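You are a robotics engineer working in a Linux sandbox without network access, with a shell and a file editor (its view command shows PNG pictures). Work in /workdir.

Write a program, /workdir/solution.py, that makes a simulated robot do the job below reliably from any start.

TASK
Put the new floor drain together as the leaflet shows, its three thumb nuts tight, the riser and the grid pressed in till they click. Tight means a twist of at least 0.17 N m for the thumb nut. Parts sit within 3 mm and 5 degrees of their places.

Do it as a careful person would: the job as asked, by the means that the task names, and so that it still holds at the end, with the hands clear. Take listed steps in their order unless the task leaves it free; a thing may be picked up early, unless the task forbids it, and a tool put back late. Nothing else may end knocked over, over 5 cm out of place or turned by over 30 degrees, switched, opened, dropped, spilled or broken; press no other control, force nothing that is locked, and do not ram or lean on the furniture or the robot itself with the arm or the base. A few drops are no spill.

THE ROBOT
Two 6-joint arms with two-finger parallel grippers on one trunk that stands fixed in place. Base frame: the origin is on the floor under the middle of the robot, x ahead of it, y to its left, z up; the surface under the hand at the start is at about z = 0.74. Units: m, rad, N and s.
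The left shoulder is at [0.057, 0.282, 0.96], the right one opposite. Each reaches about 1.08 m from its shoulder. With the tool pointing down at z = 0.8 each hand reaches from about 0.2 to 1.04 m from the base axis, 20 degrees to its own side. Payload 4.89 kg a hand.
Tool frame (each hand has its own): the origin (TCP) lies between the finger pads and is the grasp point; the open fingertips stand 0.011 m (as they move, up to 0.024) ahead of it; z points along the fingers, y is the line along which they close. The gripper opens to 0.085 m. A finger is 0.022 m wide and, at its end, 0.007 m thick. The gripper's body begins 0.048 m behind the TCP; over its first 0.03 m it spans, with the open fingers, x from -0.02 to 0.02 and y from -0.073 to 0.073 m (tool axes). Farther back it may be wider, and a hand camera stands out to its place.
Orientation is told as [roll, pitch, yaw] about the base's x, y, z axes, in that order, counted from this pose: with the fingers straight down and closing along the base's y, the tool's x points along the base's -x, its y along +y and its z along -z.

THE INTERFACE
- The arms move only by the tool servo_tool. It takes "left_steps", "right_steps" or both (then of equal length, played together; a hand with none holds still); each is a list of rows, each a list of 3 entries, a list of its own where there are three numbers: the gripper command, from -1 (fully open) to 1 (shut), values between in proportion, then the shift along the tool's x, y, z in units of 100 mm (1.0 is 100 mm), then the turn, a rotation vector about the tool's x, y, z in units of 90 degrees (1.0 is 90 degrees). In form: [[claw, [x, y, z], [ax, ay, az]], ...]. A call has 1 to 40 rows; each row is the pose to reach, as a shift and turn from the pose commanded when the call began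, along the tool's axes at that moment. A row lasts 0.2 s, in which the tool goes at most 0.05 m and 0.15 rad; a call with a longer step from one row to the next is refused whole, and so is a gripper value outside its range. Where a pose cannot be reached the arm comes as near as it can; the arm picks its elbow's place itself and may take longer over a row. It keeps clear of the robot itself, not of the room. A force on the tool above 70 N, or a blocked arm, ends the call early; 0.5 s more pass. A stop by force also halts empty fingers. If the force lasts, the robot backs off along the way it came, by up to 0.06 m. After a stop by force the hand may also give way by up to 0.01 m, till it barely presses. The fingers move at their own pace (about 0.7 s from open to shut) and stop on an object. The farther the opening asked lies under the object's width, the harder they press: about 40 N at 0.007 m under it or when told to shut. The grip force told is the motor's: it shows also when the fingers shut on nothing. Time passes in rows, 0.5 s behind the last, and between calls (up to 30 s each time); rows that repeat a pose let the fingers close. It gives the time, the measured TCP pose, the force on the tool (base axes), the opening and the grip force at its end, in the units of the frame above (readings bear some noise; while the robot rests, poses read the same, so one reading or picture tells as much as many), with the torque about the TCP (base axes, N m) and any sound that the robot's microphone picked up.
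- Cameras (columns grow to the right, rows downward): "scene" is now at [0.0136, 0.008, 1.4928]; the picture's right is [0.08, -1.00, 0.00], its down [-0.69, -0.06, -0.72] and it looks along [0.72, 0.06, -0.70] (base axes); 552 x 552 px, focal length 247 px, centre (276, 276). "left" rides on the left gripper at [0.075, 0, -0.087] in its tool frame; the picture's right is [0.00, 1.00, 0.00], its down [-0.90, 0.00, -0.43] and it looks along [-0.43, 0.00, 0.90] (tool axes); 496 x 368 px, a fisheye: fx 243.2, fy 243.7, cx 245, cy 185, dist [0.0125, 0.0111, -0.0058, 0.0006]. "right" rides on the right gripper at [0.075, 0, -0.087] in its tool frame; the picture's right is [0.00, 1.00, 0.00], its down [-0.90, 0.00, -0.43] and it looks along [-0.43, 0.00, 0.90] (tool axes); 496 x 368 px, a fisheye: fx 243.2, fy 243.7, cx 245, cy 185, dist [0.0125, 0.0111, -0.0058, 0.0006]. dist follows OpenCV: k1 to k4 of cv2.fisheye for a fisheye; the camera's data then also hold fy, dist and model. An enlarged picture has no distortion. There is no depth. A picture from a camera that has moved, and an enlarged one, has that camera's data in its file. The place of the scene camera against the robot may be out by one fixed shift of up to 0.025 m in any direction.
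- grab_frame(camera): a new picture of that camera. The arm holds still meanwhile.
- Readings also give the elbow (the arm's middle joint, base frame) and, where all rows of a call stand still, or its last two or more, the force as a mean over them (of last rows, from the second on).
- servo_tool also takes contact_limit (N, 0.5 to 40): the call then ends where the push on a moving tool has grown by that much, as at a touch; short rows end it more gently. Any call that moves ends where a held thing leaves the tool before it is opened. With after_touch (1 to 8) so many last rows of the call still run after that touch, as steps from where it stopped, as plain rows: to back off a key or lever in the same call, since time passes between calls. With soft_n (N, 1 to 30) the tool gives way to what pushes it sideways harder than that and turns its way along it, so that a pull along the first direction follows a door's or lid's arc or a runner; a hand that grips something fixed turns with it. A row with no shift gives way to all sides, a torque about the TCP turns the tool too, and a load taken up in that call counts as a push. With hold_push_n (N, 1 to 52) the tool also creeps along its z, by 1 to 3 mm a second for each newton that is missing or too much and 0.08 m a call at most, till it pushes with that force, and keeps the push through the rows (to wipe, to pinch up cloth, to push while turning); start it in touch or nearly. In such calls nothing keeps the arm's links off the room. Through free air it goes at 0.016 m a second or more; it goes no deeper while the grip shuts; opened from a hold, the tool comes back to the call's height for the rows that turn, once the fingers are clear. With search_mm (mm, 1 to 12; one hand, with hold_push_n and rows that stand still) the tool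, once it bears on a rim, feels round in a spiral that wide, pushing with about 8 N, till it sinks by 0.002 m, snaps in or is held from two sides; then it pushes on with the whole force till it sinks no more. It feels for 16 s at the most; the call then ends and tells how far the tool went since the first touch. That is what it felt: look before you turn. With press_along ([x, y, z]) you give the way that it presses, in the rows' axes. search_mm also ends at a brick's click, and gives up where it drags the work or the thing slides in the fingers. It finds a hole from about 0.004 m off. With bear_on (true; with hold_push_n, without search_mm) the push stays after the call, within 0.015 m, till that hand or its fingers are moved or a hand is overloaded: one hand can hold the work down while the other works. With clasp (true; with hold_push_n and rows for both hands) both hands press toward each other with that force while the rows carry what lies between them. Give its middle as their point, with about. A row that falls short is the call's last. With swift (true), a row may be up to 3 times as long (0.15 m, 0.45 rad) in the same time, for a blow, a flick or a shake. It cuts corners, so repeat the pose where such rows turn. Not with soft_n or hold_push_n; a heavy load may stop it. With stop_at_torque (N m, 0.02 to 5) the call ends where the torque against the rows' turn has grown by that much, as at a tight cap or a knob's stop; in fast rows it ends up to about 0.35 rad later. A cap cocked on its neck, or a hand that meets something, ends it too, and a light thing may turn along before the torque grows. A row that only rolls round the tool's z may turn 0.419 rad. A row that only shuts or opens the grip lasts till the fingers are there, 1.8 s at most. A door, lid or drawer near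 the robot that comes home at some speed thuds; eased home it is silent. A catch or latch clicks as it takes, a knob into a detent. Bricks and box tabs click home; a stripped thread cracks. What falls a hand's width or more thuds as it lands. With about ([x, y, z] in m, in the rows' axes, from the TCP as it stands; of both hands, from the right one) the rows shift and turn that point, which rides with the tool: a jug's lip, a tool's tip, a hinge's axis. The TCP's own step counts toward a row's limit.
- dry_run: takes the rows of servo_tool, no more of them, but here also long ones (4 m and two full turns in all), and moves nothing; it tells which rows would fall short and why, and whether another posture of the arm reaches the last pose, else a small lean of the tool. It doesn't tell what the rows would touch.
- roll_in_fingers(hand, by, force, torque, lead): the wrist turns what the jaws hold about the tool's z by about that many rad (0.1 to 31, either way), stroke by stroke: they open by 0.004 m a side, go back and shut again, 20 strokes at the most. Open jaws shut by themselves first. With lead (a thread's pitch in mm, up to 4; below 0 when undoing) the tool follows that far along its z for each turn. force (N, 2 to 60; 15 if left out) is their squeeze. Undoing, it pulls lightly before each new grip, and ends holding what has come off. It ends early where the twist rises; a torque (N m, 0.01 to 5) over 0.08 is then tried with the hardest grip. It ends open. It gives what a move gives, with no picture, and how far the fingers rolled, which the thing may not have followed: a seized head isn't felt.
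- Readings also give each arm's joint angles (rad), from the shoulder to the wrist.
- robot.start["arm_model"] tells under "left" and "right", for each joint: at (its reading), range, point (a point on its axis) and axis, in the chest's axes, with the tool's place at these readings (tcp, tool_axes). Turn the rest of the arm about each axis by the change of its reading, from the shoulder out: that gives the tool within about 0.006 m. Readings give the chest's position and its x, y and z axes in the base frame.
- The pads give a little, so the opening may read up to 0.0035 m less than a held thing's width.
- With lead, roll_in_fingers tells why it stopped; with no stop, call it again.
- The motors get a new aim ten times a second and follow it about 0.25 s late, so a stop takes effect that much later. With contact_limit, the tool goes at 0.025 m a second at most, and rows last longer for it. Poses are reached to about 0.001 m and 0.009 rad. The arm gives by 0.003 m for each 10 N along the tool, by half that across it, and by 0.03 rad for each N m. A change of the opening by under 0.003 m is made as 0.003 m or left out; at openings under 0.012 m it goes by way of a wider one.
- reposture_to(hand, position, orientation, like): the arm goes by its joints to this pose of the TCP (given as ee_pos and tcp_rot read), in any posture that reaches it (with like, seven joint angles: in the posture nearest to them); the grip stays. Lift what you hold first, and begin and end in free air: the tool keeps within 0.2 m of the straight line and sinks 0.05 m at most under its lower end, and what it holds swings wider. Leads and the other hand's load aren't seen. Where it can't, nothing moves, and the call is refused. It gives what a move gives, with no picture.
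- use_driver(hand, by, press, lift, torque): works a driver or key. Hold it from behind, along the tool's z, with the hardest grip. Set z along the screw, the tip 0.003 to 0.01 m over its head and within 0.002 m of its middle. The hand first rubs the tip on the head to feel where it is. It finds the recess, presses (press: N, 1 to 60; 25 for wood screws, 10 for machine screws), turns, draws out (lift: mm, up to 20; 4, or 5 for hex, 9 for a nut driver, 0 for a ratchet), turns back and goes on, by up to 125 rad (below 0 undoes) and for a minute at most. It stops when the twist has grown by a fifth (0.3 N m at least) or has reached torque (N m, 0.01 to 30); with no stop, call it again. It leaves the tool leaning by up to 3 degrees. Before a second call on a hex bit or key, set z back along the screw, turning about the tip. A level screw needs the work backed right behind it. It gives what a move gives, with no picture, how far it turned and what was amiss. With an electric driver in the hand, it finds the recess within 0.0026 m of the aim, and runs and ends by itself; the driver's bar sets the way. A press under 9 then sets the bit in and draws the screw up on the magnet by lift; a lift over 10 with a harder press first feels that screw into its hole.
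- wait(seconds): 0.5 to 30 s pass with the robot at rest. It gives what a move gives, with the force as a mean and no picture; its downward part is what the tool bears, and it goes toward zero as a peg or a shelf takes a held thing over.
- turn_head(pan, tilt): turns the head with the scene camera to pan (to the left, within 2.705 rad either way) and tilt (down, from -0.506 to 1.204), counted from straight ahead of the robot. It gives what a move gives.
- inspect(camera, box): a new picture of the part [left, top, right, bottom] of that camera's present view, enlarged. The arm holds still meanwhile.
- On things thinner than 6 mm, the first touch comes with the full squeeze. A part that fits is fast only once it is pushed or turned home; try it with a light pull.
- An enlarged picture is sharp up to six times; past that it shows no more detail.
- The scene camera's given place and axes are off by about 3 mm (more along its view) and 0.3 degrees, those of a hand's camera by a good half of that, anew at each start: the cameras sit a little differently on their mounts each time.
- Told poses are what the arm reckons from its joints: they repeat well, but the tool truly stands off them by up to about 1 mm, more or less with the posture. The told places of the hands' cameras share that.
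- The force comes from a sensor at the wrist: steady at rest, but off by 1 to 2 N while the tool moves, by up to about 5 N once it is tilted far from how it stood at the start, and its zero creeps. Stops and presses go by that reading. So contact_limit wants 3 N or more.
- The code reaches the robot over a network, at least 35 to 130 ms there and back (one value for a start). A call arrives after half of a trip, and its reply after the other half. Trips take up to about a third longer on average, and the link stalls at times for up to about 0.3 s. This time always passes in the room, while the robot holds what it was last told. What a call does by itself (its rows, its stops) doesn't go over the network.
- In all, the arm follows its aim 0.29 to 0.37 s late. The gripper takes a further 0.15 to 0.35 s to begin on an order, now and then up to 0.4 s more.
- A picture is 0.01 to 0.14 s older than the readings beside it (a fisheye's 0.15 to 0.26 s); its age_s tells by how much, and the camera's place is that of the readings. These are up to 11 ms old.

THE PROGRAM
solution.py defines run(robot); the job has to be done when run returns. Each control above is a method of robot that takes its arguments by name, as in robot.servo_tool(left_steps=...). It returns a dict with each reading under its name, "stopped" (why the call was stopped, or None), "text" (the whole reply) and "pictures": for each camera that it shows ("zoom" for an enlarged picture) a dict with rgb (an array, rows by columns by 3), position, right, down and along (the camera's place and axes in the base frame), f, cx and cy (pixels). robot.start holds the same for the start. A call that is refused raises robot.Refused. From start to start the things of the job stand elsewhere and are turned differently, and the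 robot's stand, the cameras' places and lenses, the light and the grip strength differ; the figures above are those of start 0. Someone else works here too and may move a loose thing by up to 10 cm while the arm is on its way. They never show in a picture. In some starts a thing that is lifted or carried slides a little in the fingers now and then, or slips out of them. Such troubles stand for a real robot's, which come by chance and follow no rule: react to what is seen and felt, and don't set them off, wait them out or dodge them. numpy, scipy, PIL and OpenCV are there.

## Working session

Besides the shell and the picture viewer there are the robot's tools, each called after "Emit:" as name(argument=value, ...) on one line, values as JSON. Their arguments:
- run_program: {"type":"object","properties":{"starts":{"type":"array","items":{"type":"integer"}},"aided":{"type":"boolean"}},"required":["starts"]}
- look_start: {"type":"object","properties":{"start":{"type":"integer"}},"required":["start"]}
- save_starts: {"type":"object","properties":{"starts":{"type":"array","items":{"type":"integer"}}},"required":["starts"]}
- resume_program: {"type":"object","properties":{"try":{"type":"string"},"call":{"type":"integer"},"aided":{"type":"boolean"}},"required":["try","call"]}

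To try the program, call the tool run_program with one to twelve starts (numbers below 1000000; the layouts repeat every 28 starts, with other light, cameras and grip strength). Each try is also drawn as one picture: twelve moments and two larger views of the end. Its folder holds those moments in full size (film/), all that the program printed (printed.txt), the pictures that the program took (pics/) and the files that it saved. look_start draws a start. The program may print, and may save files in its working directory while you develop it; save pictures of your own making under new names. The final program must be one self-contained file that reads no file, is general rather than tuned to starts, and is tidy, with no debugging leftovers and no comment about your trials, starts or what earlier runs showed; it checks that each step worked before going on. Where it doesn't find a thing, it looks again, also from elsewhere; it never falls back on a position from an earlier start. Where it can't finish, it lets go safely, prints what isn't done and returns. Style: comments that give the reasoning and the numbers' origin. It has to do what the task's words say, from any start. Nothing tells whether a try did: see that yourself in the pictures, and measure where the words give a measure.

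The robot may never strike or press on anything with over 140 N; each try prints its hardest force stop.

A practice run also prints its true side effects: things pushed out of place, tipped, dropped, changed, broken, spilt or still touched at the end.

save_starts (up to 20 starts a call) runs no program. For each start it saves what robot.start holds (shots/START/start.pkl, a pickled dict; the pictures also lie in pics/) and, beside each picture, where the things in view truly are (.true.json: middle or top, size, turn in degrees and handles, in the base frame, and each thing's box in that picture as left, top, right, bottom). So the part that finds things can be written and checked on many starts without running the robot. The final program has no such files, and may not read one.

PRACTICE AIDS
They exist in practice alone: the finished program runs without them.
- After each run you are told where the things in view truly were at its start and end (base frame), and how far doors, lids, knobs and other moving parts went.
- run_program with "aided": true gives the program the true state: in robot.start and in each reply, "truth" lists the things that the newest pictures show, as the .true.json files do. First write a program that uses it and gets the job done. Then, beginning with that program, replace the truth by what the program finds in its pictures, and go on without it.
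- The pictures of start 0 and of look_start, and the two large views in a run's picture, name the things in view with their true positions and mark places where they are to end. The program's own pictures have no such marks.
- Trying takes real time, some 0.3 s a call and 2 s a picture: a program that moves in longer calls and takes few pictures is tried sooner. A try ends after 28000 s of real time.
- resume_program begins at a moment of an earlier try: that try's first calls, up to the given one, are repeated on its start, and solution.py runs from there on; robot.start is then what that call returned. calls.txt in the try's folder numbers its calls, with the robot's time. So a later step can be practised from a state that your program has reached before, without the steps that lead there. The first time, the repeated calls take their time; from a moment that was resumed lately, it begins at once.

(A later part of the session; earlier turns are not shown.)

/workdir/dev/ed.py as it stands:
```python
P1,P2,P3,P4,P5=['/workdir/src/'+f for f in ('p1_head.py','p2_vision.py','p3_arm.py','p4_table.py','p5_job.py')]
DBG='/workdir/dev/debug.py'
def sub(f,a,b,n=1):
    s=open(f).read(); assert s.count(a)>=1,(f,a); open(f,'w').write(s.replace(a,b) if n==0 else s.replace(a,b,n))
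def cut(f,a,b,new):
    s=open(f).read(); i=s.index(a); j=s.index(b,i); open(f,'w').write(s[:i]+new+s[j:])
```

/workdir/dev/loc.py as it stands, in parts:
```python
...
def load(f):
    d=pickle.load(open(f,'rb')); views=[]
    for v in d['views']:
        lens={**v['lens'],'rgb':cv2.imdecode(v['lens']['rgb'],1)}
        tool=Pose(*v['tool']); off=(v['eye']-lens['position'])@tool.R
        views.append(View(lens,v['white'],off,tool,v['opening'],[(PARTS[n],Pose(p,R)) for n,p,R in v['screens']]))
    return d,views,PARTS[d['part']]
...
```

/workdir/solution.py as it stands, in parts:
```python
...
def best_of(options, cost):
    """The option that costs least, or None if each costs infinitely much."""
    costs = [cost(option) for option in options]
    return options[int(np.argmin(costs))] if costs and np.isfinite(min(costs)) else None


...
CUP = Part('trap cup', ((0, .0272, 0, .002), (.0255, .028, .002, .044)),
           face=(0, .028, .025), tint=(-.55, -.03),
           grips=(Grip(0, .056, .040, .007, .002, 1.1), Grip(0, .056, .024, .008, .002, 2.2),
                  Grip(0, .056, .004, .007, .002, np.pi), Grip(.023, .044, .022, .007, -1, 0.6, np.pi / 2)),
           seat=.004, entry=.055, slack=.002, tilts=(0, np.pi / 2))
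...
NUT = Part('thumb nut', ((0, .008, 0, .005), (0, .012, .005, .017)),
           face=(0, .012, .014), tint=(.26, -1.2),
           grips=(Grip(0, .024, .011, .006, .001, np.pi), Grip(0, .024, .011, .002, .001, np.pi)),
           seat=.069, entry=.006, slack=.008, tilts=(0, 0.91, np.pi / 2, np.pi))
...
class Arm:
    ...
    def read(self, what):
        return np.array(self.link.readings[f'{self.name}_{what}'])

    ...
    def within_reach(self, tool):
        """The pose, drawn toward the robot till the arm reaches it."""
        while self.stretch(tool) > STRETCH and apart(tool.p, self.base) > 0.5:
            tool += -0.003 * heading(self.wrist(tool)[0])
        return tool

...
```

```bash
cd /workdir && sed -n 360,580p src/p5_job.py; cat dev/vsim.py
```

```text
            others = [*self.drain(), *self.lying(thing)]
            arm, grip, tool, opening = self.plan_grip(thing, takers, others + self.rods())
            thing.misses.append(tool)
            self.travel(self.engage(arm), tool + -0.03 * tool.z, OPEN, settle=1)
            expected = thing.pose
            # What lies aslant or in the drain has just been measured, and better than one view can.
            if expected.tilt < 0.02 and apart(expected.p, self.pot.p) > 0.05:
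                pose, view = self.sight(arm, part, expected, ANY_HEIGHT if part in (SEAL, RING) else LEVEL, others)
                if pose is None:
                    thing.sure = False
                    raise Mishap(f'the {part.name} is not where it was')
                thing.pose = view.align(part, pose)
            if apart(expected.p, thing.pose.p) < 0.012:  # else it was moved, and the grip is planned anew
                self.grasp(arm, thing, grip, tool + (thing.pose.p - expected.p), opening)
                thing.misses.clear()
                return arm
            thing.misses.pop()
        raise Mishap(f'the {part.name} does not stay put')

    def grasp(self, arm, thing, grip, tool, opening):
        """Goes in along the fingers and shuts them on the thing."""
        thing.sure = False
        arm.aim_fingers(opening)
        arm.move(arm.within_reach(tool + -0.03 * tool.z), settle=1)
        arm.move(tool, touch=5)
        if np.linalg.norm(arm.tool.p - tool.p) > 0.002:
            raise Mishap(f'the fingers met something on their way to the {thing.part.name}')
        arm.set_fingers(0)
        if not max(grip.width - 0.004, 0.0006) < arm.opening < grip.width + 0.005:  # the pads give by 3.5 mm
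            raise Mishap(f'the fingers missed the {thing.part.name}')
        # The fingers centre the thing along y; along x and z it stays where it was.
        hold = tool.inverse() * thing.pose + arm.tool.inward(tool.p) * [1, 0, 1]
        if grip.cant:  # they also square its faces up, turning it about the pinch
            pinch = Pose((fingertip(grip.width) - grip.sink) * UP)
            hold = pinch * Pose((0, 0, 0), turn(np.cross(hold.z, [0, np.sign(hold.z[1]), 0]))) * pinch.inverse() * hold
        arm.load, arm.grip, arm.hold = thing, grip, hold
        thing.pose, thing.sure = arm.tool * hold, True
        if thing.part is NUT:
            self.first_sight = self.sight_load(arm, ON_TABLE)[0]

    def sight_load(self, arm, spread):
        """The load's pose in the tool's frame as the camera sees it, and the quality of that fit."""
        part, pose = arm.load.part, arm.load.pose
        view = arm.look(part, pose)
        pose, quality = fit([view], part, pose, spread, 0.005)
        return arm.tool.inverse() * (view.align_holes(pose) if part is RING else pose), quality

    def check_hold(self, arm):
        """Measures how the load sits in the fingers; returns whether it can be fitted like that."""
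        part = arm.load.part
        if part is NUT:
            # The fingers hide much of a nut, which biases its fit; the change since the grip is free of that.
            # Its thread finds the stud from little more than a millimetre off.
            return np.linalg.norm(self.sight_load(arm, ON_TABLE)[0].p - self.first_sight.p) < 0.0012
        hold, quality = self.sight_load(arm, IN_HAND)
        if quality > 0.4:  # less than a good fit, as the fingers hide part of the outline
            arm.hold, arm.load.pose = hold, arm.tool * hold
        return quality > 0.4

    def free_spots(self, arm, takers):
        """Places on the table for the arm's load that one of the takers reaches; near and roomy ones first."""
        posts, radius, spots = self.posts(), arm.load.part.radius, []
        for x, y in product(np.arange(0.5, 1.0, 0.015), np.arange(-0.55, 0.55, 0.015)):
            place = np.array([x, y, TABLE])
            gap = np.min(apart(posts, place) - posts[:, 3]) - radius
            # An upright hand reaches 0.918 m from its base; 0.87 leaves room for a grip on the far side.
            reached = min(apart(taker.base, place) for taker in takers) < 0.87 and apart(arm.base, place) < 0.918
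            gap = min(gap, self.inside(place), self.before_leaflet(place) - radius)
            if gap > 0.003 and reached:
                # Room counts up to 6 cm, which the open fingers need.
                spots.append((apart(place, arm.load.pose.p) - 6 * min(gap, 0.06), place))
        return [place for _, place in sorted(spots, key=itemgetter(0))[:200:5]]

    def plan_rest(self, arm, takers):
        """The tool's pose that sets the load on a free spot, as upright as the hand can hold it."""
        part, lean = arm.load.part, arm.hold.inverse().lean
        tubes = tubes_of([*self.drain(), *self.lying(), *self.rods(), *self.rests])
        for share, place in product(np.linspace(0, 1, 16), self.free_spots(arm, takers)):
            pose = Pose((0, 0, 0), turn(-share * lean))
            pose += -np.array([*part.middle(pose)[:2], bounds(part, pose)[4]])
            tool = best_of([Pose(place, turn(angle * UP)) * pose * arm.hold.inverse() for angle in around(24)],
                           lambda tool: burden(arm, tool, arm.grip.width + 0.01, tubes))
            if tool:
                return tool
        return None

    def set_down(self, arm, takers):
        """Puts the load down where one of the takers can get it, failing that where any hand can."""
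        thing, tool = arm.load, self.plan_rest(arm, takers) or self.plan_rest(arm, self.arms)
        if tool is None:
            raise Mishap(f'there is no free spot for the {thing.part.name}')
        self.carry(arm, tool)
        arm.move(tool + -0.004 * UP, touch=4)
        arm.release()
        planned = tool * arm.hold
        # Let go aslant or from a makeshift grip, it may topple.
        thing.sure = planned.tilt < 0.01 and arm.hold.slant < 0.3 and arm.grip is thing.part.grips[0]
        if planned.tilt < 0.01:
            thing.pose = Pose(planned.p)
        arm.move(arm.within_reach(arm.tool + -0.03 * arm.tool.z))

    def make_room(self, thing):
        """Slides the drain away from a thing that lies on the table so near that the flange covers it."""
        x, y, _, radius, bottom = bounds(thing.part, thing.pose)
        if bottom < TABLE + 0.01 and POT.tubes[0][1] < apart(np.array([x, y]), self.pot.p) < radius + 0.11:
            self.slide_drain(thing)

    def slide_drain(self, crowded=None):
        """Slides the drain, no farther than needed, to where both hands reach its middle and one each stud.

        Of the hand's reach of 0.918 m, 0.895 is used. A crowded thing gets 6 cm of room for the fingers.
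        """
        studs = np.array([self.seat(NUT, stud).p for stud in range(3)])

        def shortfall(shift):
            room = apart(crowded.pose.p, self.pot.p + shift) - POT.radius - crowded.part.radius if crowded else 1
            return (sum(max(apart(arm.base, self.pot.p + shift) - 0.895, 0) for arm in self.arms)
                    + sum(max(min(apart(arm.base, stud) for arm in self.arms) - 0.895, 0) for stud in studs + shift)
                    + max(0.06 - room, 0))

        def cost(shift):
            path = body + np.linspace(0.1, 1, 10)[:, None, None] * [*shift, 0]
            gap = np.min(apart(path[..., None, :], posts) - path[..., 3:] - posts[:, 3], initial=1.0)
            if gap < 0.006 or self.inside(self.pot.p + shift) < min(self.inside(self.pot.p), 0.03):
                return np.inf
            return np.linalg.norm(shift) + 8 * shortfall(shift) + 2 * max(0.025 - gap, 0)

        if shortfall(0) < 0.008 or self.drags == 5:
            return
        posts = posts_of(self.lying(crowded) + self.rests)
        body = posts_of([(POT, self.pot), (OUTLET, self.pot * OUTLET_PLACE)])
        shift = best_of([np.array([x, y, 0]) for x, y in product(np.arange(-0.15, 0.151, 0.005), repeat=2)], cost)
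        if shift is None or shortfall(shift) > shortfall(0) - 0.005:
            return
        self.drags += 1
        self.over_drain(self.engage(self.nearest_arm(self.pot.p)))
        handle = Thing(*((RISER, self.seat(RISER)) if RISER in self.fitted else (POT, self.pot)))
        passed = [(part, pose + -share * shift) for part, pose in self.lying() + self.rods() for share in (0, 0.5, 1)]
        arm, grip, tool, opening = self.plan_grip(handle, self.arms, passed + self.studs())
        self.travel(self.engage(arm), tool + -0.03 * tool.z)
        self.grasp(arm, handle, grip, tool, opening)
        arm.move(tool + shift + 0.001 * UP, pace=0.008)
        self.pot += shift
        arm.release()
        self.over_drain(arm)

    # ---- Fitting the parts

    def can_fit(self, arm, part, stud=0):
        """Whether the hand, upright, reaches the part's seat."""
        return any(arm.stretch(tool + 0.03 * UP) < STRETCH
                   for tool, _ in ways_to_hold(part, self.seat(part, stud), part.grips[0], [0]))

    def plan_fit(self, arm, stud):
        """The tool's pose that puts the load on its seat; None if it can't be fitted as it is held."""
        part = arm.load.part
        if arm.grip is not part.grips[0] or arm.hold.slant > part.lean + 0.06:
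            return None
        tools = [self.seat(part, stud).spun(angle) * arm.hold.inverse() for angle in around(part.turns)]
        if part is NUT:
            return best_of(tools, lambda tool: abs(arm.twist(tool) - 2.6))
        tubes = tubes_of([*self.studs(), *self.lying(), *self.rods()])
        return best_of(tools, lambda tool: burden(arm, tool, arm.grip.width + 0.009, tubes))

    def vantage(self, arm, tool):
        """A pose of the hand near the given one from which the drain's rim and studs show past the load."""
        rim = self.pot.outward(0.082 * heading(around(36)) + 0.06 * UP)
        tops = self.pot.outward(STUD_CIRCLE * heading(STUDS) + STUD.height * UP)
        studs = np.vstack([tops + 0.006 * way for way in (*heading(around(4)), -2 * UP)])
        rods, screens = tubes_of(self.rods()), [(part, pose) for part, pose in self.drain() if part is RISER]
        # The grid's edge doesn't show against the riser, which has its colour.
        edge = np.vstack([(arm.load.part.radius + beyond) * heading(around(24)) for beyond in (-0.008, 0.005)])

        def cost(option):
            """In metres of way; a clear view is worth more than any of the shifts, and a new one more than an old.

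            Past 0.6 rad off its axis, the fisheye stretches the pot's outline so that it fits badly.
            """
            load = (option * arm.hold).p
            over_mouth = arm.load.part is NUT and apart(load, self.pot.p) < 0.06
            if over_mouth or clearance(arm.balls(option, OPEN), rods) < 0.005:
                return np.inf
            camera = arm.camera(option, screens)
            off_axis = np.arccos(min(unit(rim.mean(0) - camera.eye) @ camera.place.z, 1))
            return (np.linalg.norm(option.p - tool.p) + 0.2 * apart(load, arm.load.pose.p) + max(off_axis - 0.6, 0)
                    + 2 * sum(covers(*screen, camera.eye, load + edge).mean() for screen in screens)
                    - 0.5 * min(camera.shows(rim).mean(), 0.9) - 0.3 * camera.shows(studs).mean()
                    + 0.2 * sum(np.exp(-(apart(option.p, old.p) / 0.05) ** 2) for old in arm.load.vantages))

        shifts = np.arange(-0.18, 0.19, 0.03)
        return best_of([arm.within_reach(tool + shift) for shift in product(shifts, shifts, (0, 0.05))], cost) or tool

    def line_up(self, arm, stud):
        """Measures load and drain from one place near the seat, so that the camera's errors cancel.

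        Returns the tool's pose for fitting, or None if the load has to be taken anew.
        """
        for go in (self.carry, self.travel, self.travel):  # the way is low only while the pot's place is trusted
            tool = self.plan_fit(arm, stud)
            if tool is None:
                return None
            go(arm, self.vantage(arm, self.above(arm, tool)), settle=1)
            arm.load.vantages.append(arm.tool)
            if not self.check_hold(arm):
                return None
            if self.sight_drain(arm):
                return self.plan_fit(arm, stud)
        raise Mishap('the pot is not where it was')

    def lower(self, arm, tool):
        """Lowers the load by touch; returns whether it came to rest on its seat."""
        part = arm.load.part
        self.travel(arm, tool)
        arm.move(tool + (part.entry + 0.006) * UP, settle=3)
        idle = arm.read('wrist_force')[2]
        arm.move(tool + -0.004 * UP, touch=4)  # contact_limit wants 3 N or more
        return arm.tool.p[2] - tool.p[2] < part.slack and (part is not NUT or self.catch_thread(arm, idle))

    def bring(self, thing, stud=0):
        """Takes the thing to its seat; returns the arm, which still holds it."""
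        part, arm = thing.part, None
import glob,pickle,sys,time
src=''.join(open(f).read() for f in sorted(glob.glob('/workdir/src/p[1-9]*.py')))
for a,b in zip(sys.argv[1::2],sys.argv[2::2]): assert a in src; src=src.replace(a,b)
exec(src)
class R: start=pickle.load(open('/workdir/shots/0/start.pkl','rb'))
job=Job(R)
rng=np.random.default_rng(0)
for part in (CUP,SEAL,RING,NUT,RISER,SIEVE,GRID):
    rows=[]; t0=time.time()
    for k in range(24):
        job.pot=Pose([rng.uniform(.68,.86),rng.uniform(-.12,.12),TABLE],turn(rng.uniform(-3,3)*UP))
        job.fitted=list(ORDER[:ORDER.index(part)])
        arm=job.arms[k%2]
        if not job.can_fit(arm,part,0): continue
        start=Pose([rng.uniform(.6,.85),arm.side*rng.uniform(0.15,.45),TABLE])
        tools=[t for t,_ in ways_to_hold(part,start,part.grips[0],[0])]
        tool=min(tools,key=lambda t:abs(arm.twist(t)-(2.6 if part is NUT else rng.normal()*0.3)))
        arm.load=Thing(part,start); arm.grip=part.grips[0]; arm.hold=tool.inverse()*start
        job.link.readings[arm.name+'_width']=part.grips[0].width
        t=job.plan_fit(arm,0)
        if t is None: arm.load=None; continue
        for rep in range(3):
            v=job.vantage(arm,job.above(arm,t))
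            cam=arm.camera(v,[(p,q) for p,q in job.drain() if p is RISER])
            rim=job.pot.outward(0.082 * heading(around(36)) + 0.06 * UP)
            tops = job.pot.outward(STUD_CIRCLE * heading(STUDS) + STUD.height * UP)
            studs = np.vstack([tops + 0.006 * way for way in (*heading(around(4)), -2 * UP)])
            rows.append((rep,np.degrees(np.arccos(min(1,unit(rim.mean(0)-cam.eye)@cam.place.z))),cam.shows(rim).mean(),cam.shows(studs).mean(),apart(v.p,t.p),v.p[2]-job.above(arm,t).p[2]))
            arm.load.vantages.append(v)
        arm.load=None
    r=np.array(rows)
    for rep in range(3):
        s=r[r[:,0]==rep]
        print(f'{part.name:10s} {rep} n={len(s)} ang med {np.median(s[:,1]):.0f} max {s[:,1].max():.0f} rim min {s[:,2].min():.2f} med {np.median(s[:,2]):.2f} studs min {s[:,3].min():.2f} med {np.median(s[:,3]):.2f} shift med {np.median(s[:,4]):.2f} max {s[:,4].max():.2f} high {np.mean(s[:,5]>.02):.1f}', f'{(time.time()-t0)/len(r):.1f}s' if rep==0 else '')
```

```bash
cd /workdir && (python dev/vsim.py "product(shifts, shifts, (0, 0.05))" "product(shifts, shifts, (0, 0.05))" > /tmp/va.txt &  python dev/vsim.py "product(shifts, shifts, (0, 0.05))" "product(shifts, shifts, (0,))" > /tmp/vb.txt; wait); cat /tmp/va.txt; echo; cat /tmp/vb.txt; sed -n 100,120p src/p5_job.py
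```

```text
trap cup   0 n=22 ang med 19 max 32 rim min 0.78 med 0.86 studs min 1.00 med 1.00 shift med 0.05 max 0.12 high 0.2 0.4s
trap cup   1 n=22 ang med 29 max 36 rim min 0.69 med 0.92 studs min 1.00 med 1.00 shift med 0.11 max 0.18 high 0.3 
trap cup   2 n=22 ang med 29 max 35 rim min 0.67 med 0.92 studs min 0.67 med 1.00 shift med 0.12 max 0.18 high 0.8 
seal       0 n=24 ang med 25 max 35 rim min 0.89 med 0.92 studs min 1.00 med 1.00 shift med 0.04 max 0.14 high 0.8 0.4s
seal       1 n=24 ang med 19 max 35 rim min 0.83 med 0.92 studs min 0.80 med 1.00 shift med 0.07 max 0.13 high 0.9 
seal       2 n=24 ang med 31 max 36 rim min 0.75 med 0.92 studs min 0.87 med 1.00 shift med 0.11 max 0.15 high 0.8 
clamp ring 0 n=24 ang med 26 max 37 rim min 0.69 med 0.78 studs min 0.87 med 1.00 shift med 0.07 max 0.15 high 0.6 0.4s
clamp ring 1 n=24 ang med 26 max 42 rim min 0.64 med 0.79 studs min 0.67 med 1.00 shift med 0.08 max 0.19 high 0.6 
clamp ring 2 n=24 ang med 30 max 42 rim min 0.61 med 0.72 studs min 0.67 med 0.97 shift med 0.07 max 0.20 high 0.7 
thumb nut  0 n=22 ang med 23 max 34 rim min 0.86 med 0.92 studs min 1.00 med 1.00 shift med 0.04 max 0.12 high 0.5 0.4s
thumb nut  1 n=22 ang med 23 max 34 rim min 0.86 med 1.00 studs min 1.00 med 1.00 shift med 0.09 max 0.13 high 0.9 
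thumb nut  2 n=22 ang med 32 max 34 rim min 0.86 med 0.99 studs min 1.00 med 1.00 shift med 0.09 max 0.17 high 0.8 
riser      0 n=24 ang med 20 max 35 rim min 0.61 med 0.92 studs min 0.67 med 1.00 shift med 0.09 max 0.13 high 0.6 0.5s
riser      1 n=24 ang med 20 max 37 rim min 0.61 med 0.94 studs min 0.67 med 1.00 shift med 0.13 max 0.20 high 0.7 
riser      2 n=24 ang med 26 max 45 rim min 0.64 med 0.82 studs min 0.67 med 1.00 shift med 0.09 max 0.20 high 0.6 
sieve      0 n=20 ang med 31 max 33 rim min 0.75 med 0.86 studs min 0.60 med 0.67 shift med 0.11 max 0.16 high 1.0 0.5s
sieve      1 n=20 ang med 31 max 36 rim min 0.64 med 0.78 studs min 0.53 med 0.67 shift med 0.11 max 0.18 high 1.0 
sieve      2 n=20 ang med 33 max 36 rim min 0.61 med 0.72 studs min 0.53 med 0.67 shift med 0.13 max 0.18 high 1.0 
grid       0 n=21 ang med 33 max 36 rim min 0.69 med 0.78 studs min 0.67 med 0.73 shift med 0.11 max 0.17 high 1.0 0.5s
grid       1 n=21 ang med 33 max 36 rim min 0.56 med 0.72 studs min 0.53 med 0.67 shift med 0.13 max 0.18 high 1.0 
grid       2 n=21 ang med 34 max 36 rim min 0.44 med 0.67 studs min 0.53 med 0.67 shift med 0.13 max 0.17 high 1.0 

trap cup   0 n=22 ang med 19 max 35 rim min 0.78 med 0.86 studs min 1.00 med 1.00 shift med 0.05 max 0.12 high 0.0 0.2s
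trap cup   1 n=22 ang med 29 max 35 rim min 0.67 med 0.90 studs min 0.67 med 1.00 shift med 0.09 max 0.14 high 0.0 
trap cup   2 n=22 ang med 33 max 38 rim min 0.72 med 0.90 studs min 0.67 med 1.00 shift med 0.11 max 0.15 high 0.0 
seal       0 n=24 ang med 34 max 36 rim min 0.75 med 0.92 studs min 1.00 med 1.00 shift med 0.06 max 0.16 high 0.0 0.2s
seal       1 n=24 ang med 26 max 36 rim min 0.75 med 0.83 studs min 0.87 med 1.00 shift med 0.07 max 0.16 high 0.0 
seal       2 n=24 ang med 30 max 41 rim min 0.67 med 0.83 studs min 0.73 med 1.00 shift med 0.09 max 0.17 high 0.0 
clamp ring 0 n=24 ang med 21 max 37 rim min 0.64 med 0.72 studs min 0.87 med 1.00 shift med 0.07 max 0.17 high 0.0 0.2s
clamp ring 1 n=24 ang med 32 max 42 rim min 0.61 med 0.76 studs min 0.67 med 0.97 shift med 0.07 max 0.18 high 0.0 
clamp ring 2 n=24 ang med 31 max 43 rim min 0.56 med 0.71 studs min 0.60 med 0.90 shift med 0.07 max 0.19 high 0.0 
thumb nut  0 n=22 ang med 28 max 34 rim min 0.78 med 0.89 studs min 1.00 med 1.00 shift med 0.06 max 0.12 high 0.0 0.2s
thumb nut  1 n=22 ang med 29 max 38 rim min 0.78 med 0.90 studs min 0.93 med 1.00 shift med 0.12 max 0.17 high 0.0 
thumb nut  2 n=22 ang med 31 max 37 rim min 0.72 med 0.89 studs min 1.00 med 1.00 shift med 0.10 max 0.17 high 0.0 
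riser      0 n=24 ang med 21 max 29 rim min 0.61 med 0.89 studs min 0.67 med 1.00 shift med 0.10 max 0.13 high 0.0 0.2s
riser      1 n=24 ang med 25 max 35 rim min 0.61 med 1.00 studs min 0.67 med 1.00 shift med 0.13 max 0.21 high 0.0 
riser      2 n=24 ang med 26 max 46 rim min 0.61 med 0.72 studs min 0.67 med 1.00 shift med 0.07 max 0.19 high 0.0 
sieve      0 n=20 ang med 37 max 38 rim min 0.56 med 0.68 studs min 0.40 med 0.67 shift med 0.12 max 0.13 high 0.0 0.3s
sieve      1 n=20 ang med 35 max 38 rim min 0.42 med 0.58 studs min 0.47 med 0.67 shift med 0.12 max 0.15 high 0.0 
sieve      2 n=20 ang med 35 max 42 rim min 0.39 med 0.58 studs min 0.33 med 0.60 shift med 0.12 max 0.17 high 0.0 
grid       0 n=21 ang med 35 max 40 rim min 0.39 med 0.58 studs min 0.47 med 0.60 shift med 0.12 max 0.14 high 0.0 0.3s
grid       1 n=21 ang med 36 max 40 rim min 0.39 med 0.56 studs min 0.33 med 0.60 shift med 0.12 max 0.16 high 0.0 
grid       2 n=21 ang med 36 max 41 rim min 0.36 med 0.53 studs min 0.33 med 0.60 shift med 0.15 max 0.16 high 0.0 
            """The way that bends aside at one step: its cost, its shifts and the rise that each stretch needs."""
            shifts = np.interp(steps, (0, corner, 32), (0, detour, 0))[:, None] * sideways
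            path = discs + np.pad(shifts, ((0, 0), (0, 1)))[:, None]
            rises = headroom(path, posts)
            rises[-1] = max(rises[-1], goal.p[2] - tools[-1].p[2])
            lengths = apart(path[1:, -1], path[:-1, -1])
            # It isn't worth coming down for less than 5 cm of the way.
            shortest = 1 + 2 * int(min(0.025 / (lengths.mean() + 1e-6), 31))
            rises = grey_closing(np.maximum(rises[1:], rises[:-1]), shortest)
            # A way 4 cm higher counts double; a nut that fell into the pot could not be got out again.
            risk = 1 + 25 * rises + 30 * (apart(path[1:, -1], self.pot.p) < 0.055) * (arm.load.part is NUT)
            bend = tools[corner] + shifts[corner]
            astray = detour and (self.inside(path[corner, -1]) < 0.02 or arm.stretch(bend) > STRETCH)
            return np.inf if astray else lengths @ risk + 0.1 * abs(detour), shifts, rises, corner * bool(detour)

        routes = [plan(corner, 0.03 * detour) for corner in (8, 16, 24) for detour in range(-7, 8)]
        _, shifts, rises, corner = min(routes, key=itemgetter(0))
        for _, stretch in groupby(steps[:-1], lambda step: (rises[step] > 0.008, step < corner)):
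            stretch = list(stretch)
            for step in (stretch[0], stretch[-1] + 1):
                tool = arm.within_reach(tools[step] + shifts[step] + rises[stretch].max() * UP)
```

```bash
cd /workdir && cat src/p3_arm.py
```

```text
# ---------------------------------------------------------------- The arms

class Mishap(Exception):
    """A step went wrong; it is begun again after a fresh look."""


@dataclass(eq=False)
class Thing:
    """A part that isn't fitted yet."""
    part: Part
    pose: Pose
    sure: bool = True  # False once it may have fallen or toppled, till it is measured again
    misses: list = field(default_factory=list)    # the poses of the tool in which taking it has failed
    vantages: list = field(default_factory=list)  # those from which it has been lined up with the drain


HAND_DOWN = np.diag([-1.0, 1.0, -1.0])
OPEN = 0.085
STRETCH = 0.808  # shoulder to wrist, 9 mm short of the straight arm in arm_model
TWIST = 2.75     # how far the hand is turned to either side of the arm's plane, inside the joint's range


def hand_axes(yaw, lean=np.zeros(3)):
    """Fingers down, turned by yaw about the vertical, then leant by a level rotation vector."""
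    return turn(lean) @ turn(yaw * UP) @ HAND_DOWN


class Link:
    """Calls the robot's controls, keeps the latest readings and counts the clicks that were heard."""

    def __init__(self, robot):
        self.robot, self.readings, self.clicks = robot, dict(robot.start), 0

    def __call__(self, control, **arguments):
        try:
            reply = getattr(self.robot, control)(**arguments)
        except self.robot.Refused as refusal:
            raise Mishap(f'{control} was refused: {refusal}') from None
        self.readings.update(reply)
        self.clicks += any(word in str(reply.get('heard')) for word in ('snap', 'click'))
        return reply


class Arm:
    """One arm with its gripper and camera. The link lengths in here are those of arm_model."""

    def __init__(self, link, name, side):
        self.link, self.name, self.side = link, name, side
        self.base = np.array([0.06, 0.42 * side, 0.96])  # on the first joint's axis, at the second's height
        self.home = Pose([0.55, 0.42 * side, 1.0], hand_axes(0))  # where it waits, out of the other's way
        self.claw = -1.0
        self.load = self.grip = self.hold = None  # the thing in the fingers, how it's held, its pose in the tool
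        self.lens = link.readings['pictures'][name]
        axes = np.transpose([self.lens[axis] for axis in ('right', 'down', 'along')])
        self.mount = self.tool.inverse() * Pose(self.lens['position'], axes)
        self.offset = np.zeros(3)  # how far the camera sits off its told place, in the tool's axes
        self.white = None

    def read(self, what):
        return np.array(self.link.readings[f'{self.name}_{what}'])

    @property
    def tool(self):
        return Pose(self.read('ee_pos'), Rotation.from_euler('xyz', self.read('tcp_rot')).as_matrix() @ HAND_DOWN)

    @property
    def opening(self):
        return float(self.read('width'))

    def wrist(self, tool):
        """The azimuth of the arm's plane and the middle of the first wrist joint."""
        way = tool.p - 0.2422 * tool.z - self.base
        azimuth = np.arctan2(way[1], way[0]) + self.side * np.arcsin(min(0.134 / np.hypot(*way[:2]), 1))
        return azimuth, self.base + way - 0.0998 * unit(np.cross(tool.z, heading(azimuth + np.pi / 2)))

    def stretch(self, tool):
        azimuth, joint = self.wrist(tool)
        return np.hypot((joint - self.base) @ heading(azimuth), joint[2] - self.base[2])

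    def within_reach(self, tool):
        """The pose, drawn toward the robot till the arm reaches it."""
        while self.stretch(tool) > STRETCH and apart(tool.p, self.base) > 0.5:
            tool += -0.003 * heading(self.wrist(tool)[0])
        return tool

    def twist(self, tool):
        """How far the hand is turned out of the arm's plane, its lean aside."""
        return wrap(Pose(tool.p, turn(-tool.lean) @ tool.R @ HAND_DOWN).yaw - self.wrist(tool)[0])

    def yaw(self, tool):
        """The hand's yaw, counted so that it runs on smoothly over the wrist's range."""
        return self.wrist(tool)[0] + self.twist(tool)

    def upright(self, place, twist=0.0):
        """The tool's pose at the place with the fingers down and the wrist at this twist."""
        return Pose(place, hand_axes(self.wrist(Pose(place, HAND_DOWN))[0] + twist))

    def between(self, start, goal, shares):
        """Poses on the straight way to the goal; the hand turns the way round that the wrist allows."""
        first, last = (np.array([*tool.p, self.yaw(tool), *tool.lean]) for tool in (start, goal))
        return [Pose(step[:3], hand_axes(step[3], step[4:])) for step in first + np.outer(shares, last - first)]

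    def balls(self, tool, opening):
        """Balls (x, y, z, radius) that fill hand, camera and wrist at their given sizes; first 16 for the fingers."""
        tip, half = fingertip(opening), opening / 2
        fingers = [(x * (0.011 - r), y * (half + r), tip - back, r) for x in (1, -1) for y in (1, -1)
                   for back, r in ((0.0035, 0.0035), (0.012, 0.0045), (0.024, 0.0075))]
        fingers += [(0, y * (half + r), tip - back, r) for y in (1, -1)
                    for back, r in ((0.0035, 0.0035), (0.034, 0.009))]
        hand = np.array([*fingers,
                         *[(0, y * (half + 0.014), tip - 0.05, 0.018) for y in (1, -1)],
                         *[(0, y * (0.032 + half / 2), -0.064, 0.022) for y in (1, -1)],
                         (0.075, 0, -0.087, 0.026), (0.05, 0, -0.11, 0.022),
                         (0, 0, -0.085, 0.041), (0, 0, -0.14, 0.044), (0, 0, -0.19, 0.052), (0, 0, -0.25, 0.057)])
        hand[:, :3] = tool.outward(hand[:, :3])
        azimuth, joint = self.wrist(tool)
        outer = self.side * heading(azimuth + np.pi / 2)
        return np.vstack([hand, *([*(joint + shift * outer), 0.057] for shift in (0, 0.065, 0.13))])

    def undersides(self, tool):
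        """Level discs (x, y, z, radius) beneath hand and load."""
        discs = self.balls(tool, self.grip.width if self.load else 0.04)
        discs[:, 2] -= discs[:, 3]
        if self.load:
            x, y, _, radius, bottom = bounds(self.load.part, tool * self.hold)
            discs = np.vstack([discs, [x, y, bottom, radius]])
        return discs

    def row(self, step=Pose((0, 0, 0))):
        """A row of servo_tool, whose units are 100 mm and 90 degrees."""
        return [self.claw, (step.p * 10).tolist(), (Rotation.from_matrix(step.R).as_rotvec() * 2 / np.pi).tolist()]

    def play(self, rows, **options):
        """Runs rows of servo_tool, and checks that the load is still there."""
        reply = self.link('servo_tool', **{f'{self.name}_steps': rows}, **options)
        if self.load:
            thing = self.load
            thing.pose = self.tool * self.hold
            if self.opening < self.grip.width - 0.005:  # the pads give by 3.5 mm at most
                thing.sure, self.load = False, None
                raise Mishap(f'the {thing.part.name} slipped out of the fingers')
        return reply

    def aim_fingers(self, opening):
        """Sets the opening that the fingers take with the next move."""
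        self.claw = float(np.clip(1 - 2 * opening / OPEN, -1, 1))

    def set_fingers(self, opening):
        self.aim_fingers(opening)
        self.play([self.row()])

    def release(self):
        """Lets the load go, by no more than the fingers have room for inside the drain."""
        thing, self.load = self.load, None
        self.set_fingers(self.grip.width + (0.005 if thing.part is CUP else 0.009))

    def move(self, goal, touch=None, settle=0, pace=0.045):
        """Goes straight to the goal, then rests for so many rows; with touch (N) it goes slowly and stops there.

        The rows keep just under servo_tool's limits of 0.05 m and 0.15 rad.
        """
        for _ in range(4):
            here = self.tool
            angle = abs(self.yaw(goal) - self.yaw(here)) + np.linalg.norm(goal.lean - here.lean)
            count = int(max(np.linalg.norm(goal.p - here.p) / pace, angle / 0.14)) + 1
            # 21 rows stay under half a turn, past which a rotation vector would wrap round.
            rows = [self.row(here.inverse() * pose)
                    for pose in self.between(here, goal, np.arange(1, min(count, 21) + 1) / count)]
            stopped = self.play(rows + rows[-1:] * settle, **({'contact_limit': touch} if touch else {}))['stopped']
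            if stopped and not touch:
                raise Mishap(f'the {self.name} hand was stopped: {stopped}')
            # Just after a push, the pose that rows count from lies up to 1 cm off the measured one.
            if stopped or (count <= 21 and (touch or np.linalg.norm(self.tool.p - goal.p) < 0.006)):
                return
        raise Mishap(f'the {self.name} hand falls short of its goal')

    def roll(self, angle, opening, **options):
        """Sets the fingers, then turns about the tool's z; forward it follows the studs' 1 mm thread."""
        self.aim_fingers(opening)
        count = int(abs(angle) / 0.41) + 1  # a row may roll by 0.419 rad
        return self.play([[self.claw, [0, 0, max(a, 0) / (2 * np.pi) * 0.01], [0, 0, a * 2 / np.pi]]
                          for a in np.linspace(0, angle, count + 1).tolist()], **options)

    def push_down(self, force, **options):
        """Presses straight down with this force for a second."""
        self.play([self.row()] * 5, hold_push_n=force, press_along=(-UP @ self.tool.R).tolist(), **options)

    def camera(self, tool, screens=()):
        """What the camera would have in view from this pose of the tool."""
        held = [(self.load.part, tool * self.hold)] if self.load else []
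        return Camera(self.lens, tool * self.mount + tool.R @ self.offset, tool, self.opening, [*screens, *held])

    def look(self, part=None, pose=None, screens=(), margin=0.014):
        """A picture: the whole view, or enlarged round a part at a pose."""
        if part is None:
            picture = self.link('grab_frame', camera=self.name)['pictures'][self.name]
        else:
            rim = (part.radius + margin) * heading(around(24))
            u, v = self.camera(self.tool).pixels(pose.outward(np.vstack([rim, rim + part.height * UP])))
            rows, columns = self.lens['rgb'].shape[:2]
            box = [int(np.clip(u.min(), 0, columns - 40)), int(np.clip(v.min(), 0, rows - 40)),
                   int(np.clip(u.max(), 40, columns)), int(np.clip(v.max(), 40, rows))]
            picture = self.link('inspect', camera=self.name, box=box)['pictures']['zoom']
        if self.white is None:  # the first picture is taken high over the table, which fills its middle
            self.white = np.median(picture['rgb'][60:200, 120:380], (0, 1))
        held = [(self.load.part, self.load.pose)] if self.load and part is not self.load.part else []
        return View(picture, self.white, self.offset, self.tool, self.opening, [*screens, *held])
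```

```bash
cd /workdir && cp -r src src_bak5 && python - <<'EOF'
exec(open('/workdir/dev/ed.py').read())
sub(P5,"""        shifts = np.arange(-0.18, 0.19, 0.03)
        return best_of([arm.within_reach(tool + shift) for shift in product(shifts, shifts, (0, 0.05))], cost) or tool
""","""        shifts = np.arange(-0.18, 0.19, 0.03)
        rises = (0,) if arm.load.part in (CUP, NUT) else (0, 0.05)  # these two roll far if they fall from high up
        return best_of([arm.within_reach(tool + shift) for shift in product(shifts, shifts, rises)], cost) or tool
""")
EOF
./build.sh && awk 'length>120' solution.py | wc -l && python -c "import ast;ast.parse(open('solution.py').read())" && cat sm && cat build.sh
```

```text
1811 solution.py
0
#!/bin/bash
# sm run : the ## lines, short
grep -h "^##\|plan \|Traceback\|Error" /workdir/runs/$1*/log.txt | grep -v "${X:->>\|offsets\|slipped out}" | sed -e 's/^## //; s/  */ /g; s/\[ /[/g; s/thumb //; s/trap //; s/clamp //; s/Looking afresh/LA/; s/ yaw [-0-9.]*//; s/ cpu=.*//; s/REHEARSED //; s/discern /d/; s/mid=//; s/, /,/g; s/plan \([lr]\)[a-z]* \([0-9]\) slant \(...\). lean \(...\). twist.*/plan \1\2 \3\/\4/; s/^\([0-9]*\)\.[0-9] /\1 /; s/\(0\.[0-9][0-9][0-9]\)[0-9]/\1/g; s/Not done.*/Not done/' | cut -c1-${W:-110} | awk '{ if ($0 ~ /^ plan/ || $2 ~ /gap|slide|pull|torque/) printf " %s", $0; else printf "\n%s", $0 } END {print ""}'
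#!/bin/bash
# build.sh [dev [state.json ...]]   env CFG = python dict
cd /workdir; cat src/p[1-9]*.py > solution.py
if [ "$1" = dev ]; then shift
  if [ -n "$1" ]; then python - "$@" >> solution.py <<'P'
import sys
print("_STATE = '''[" + ','.join(open(f).read() for f in sys.argv[1:]) + "]'''")
P
  else echo "_STATE = None" >> solution.py; fi
  echo "_CFG = dict(${CFG})" >> solution.py
  cat dev/debug.py >> solution.py
fi
python -c "import ast;ast.parse(open('solution.py').read())" && wc -l solution.py
```

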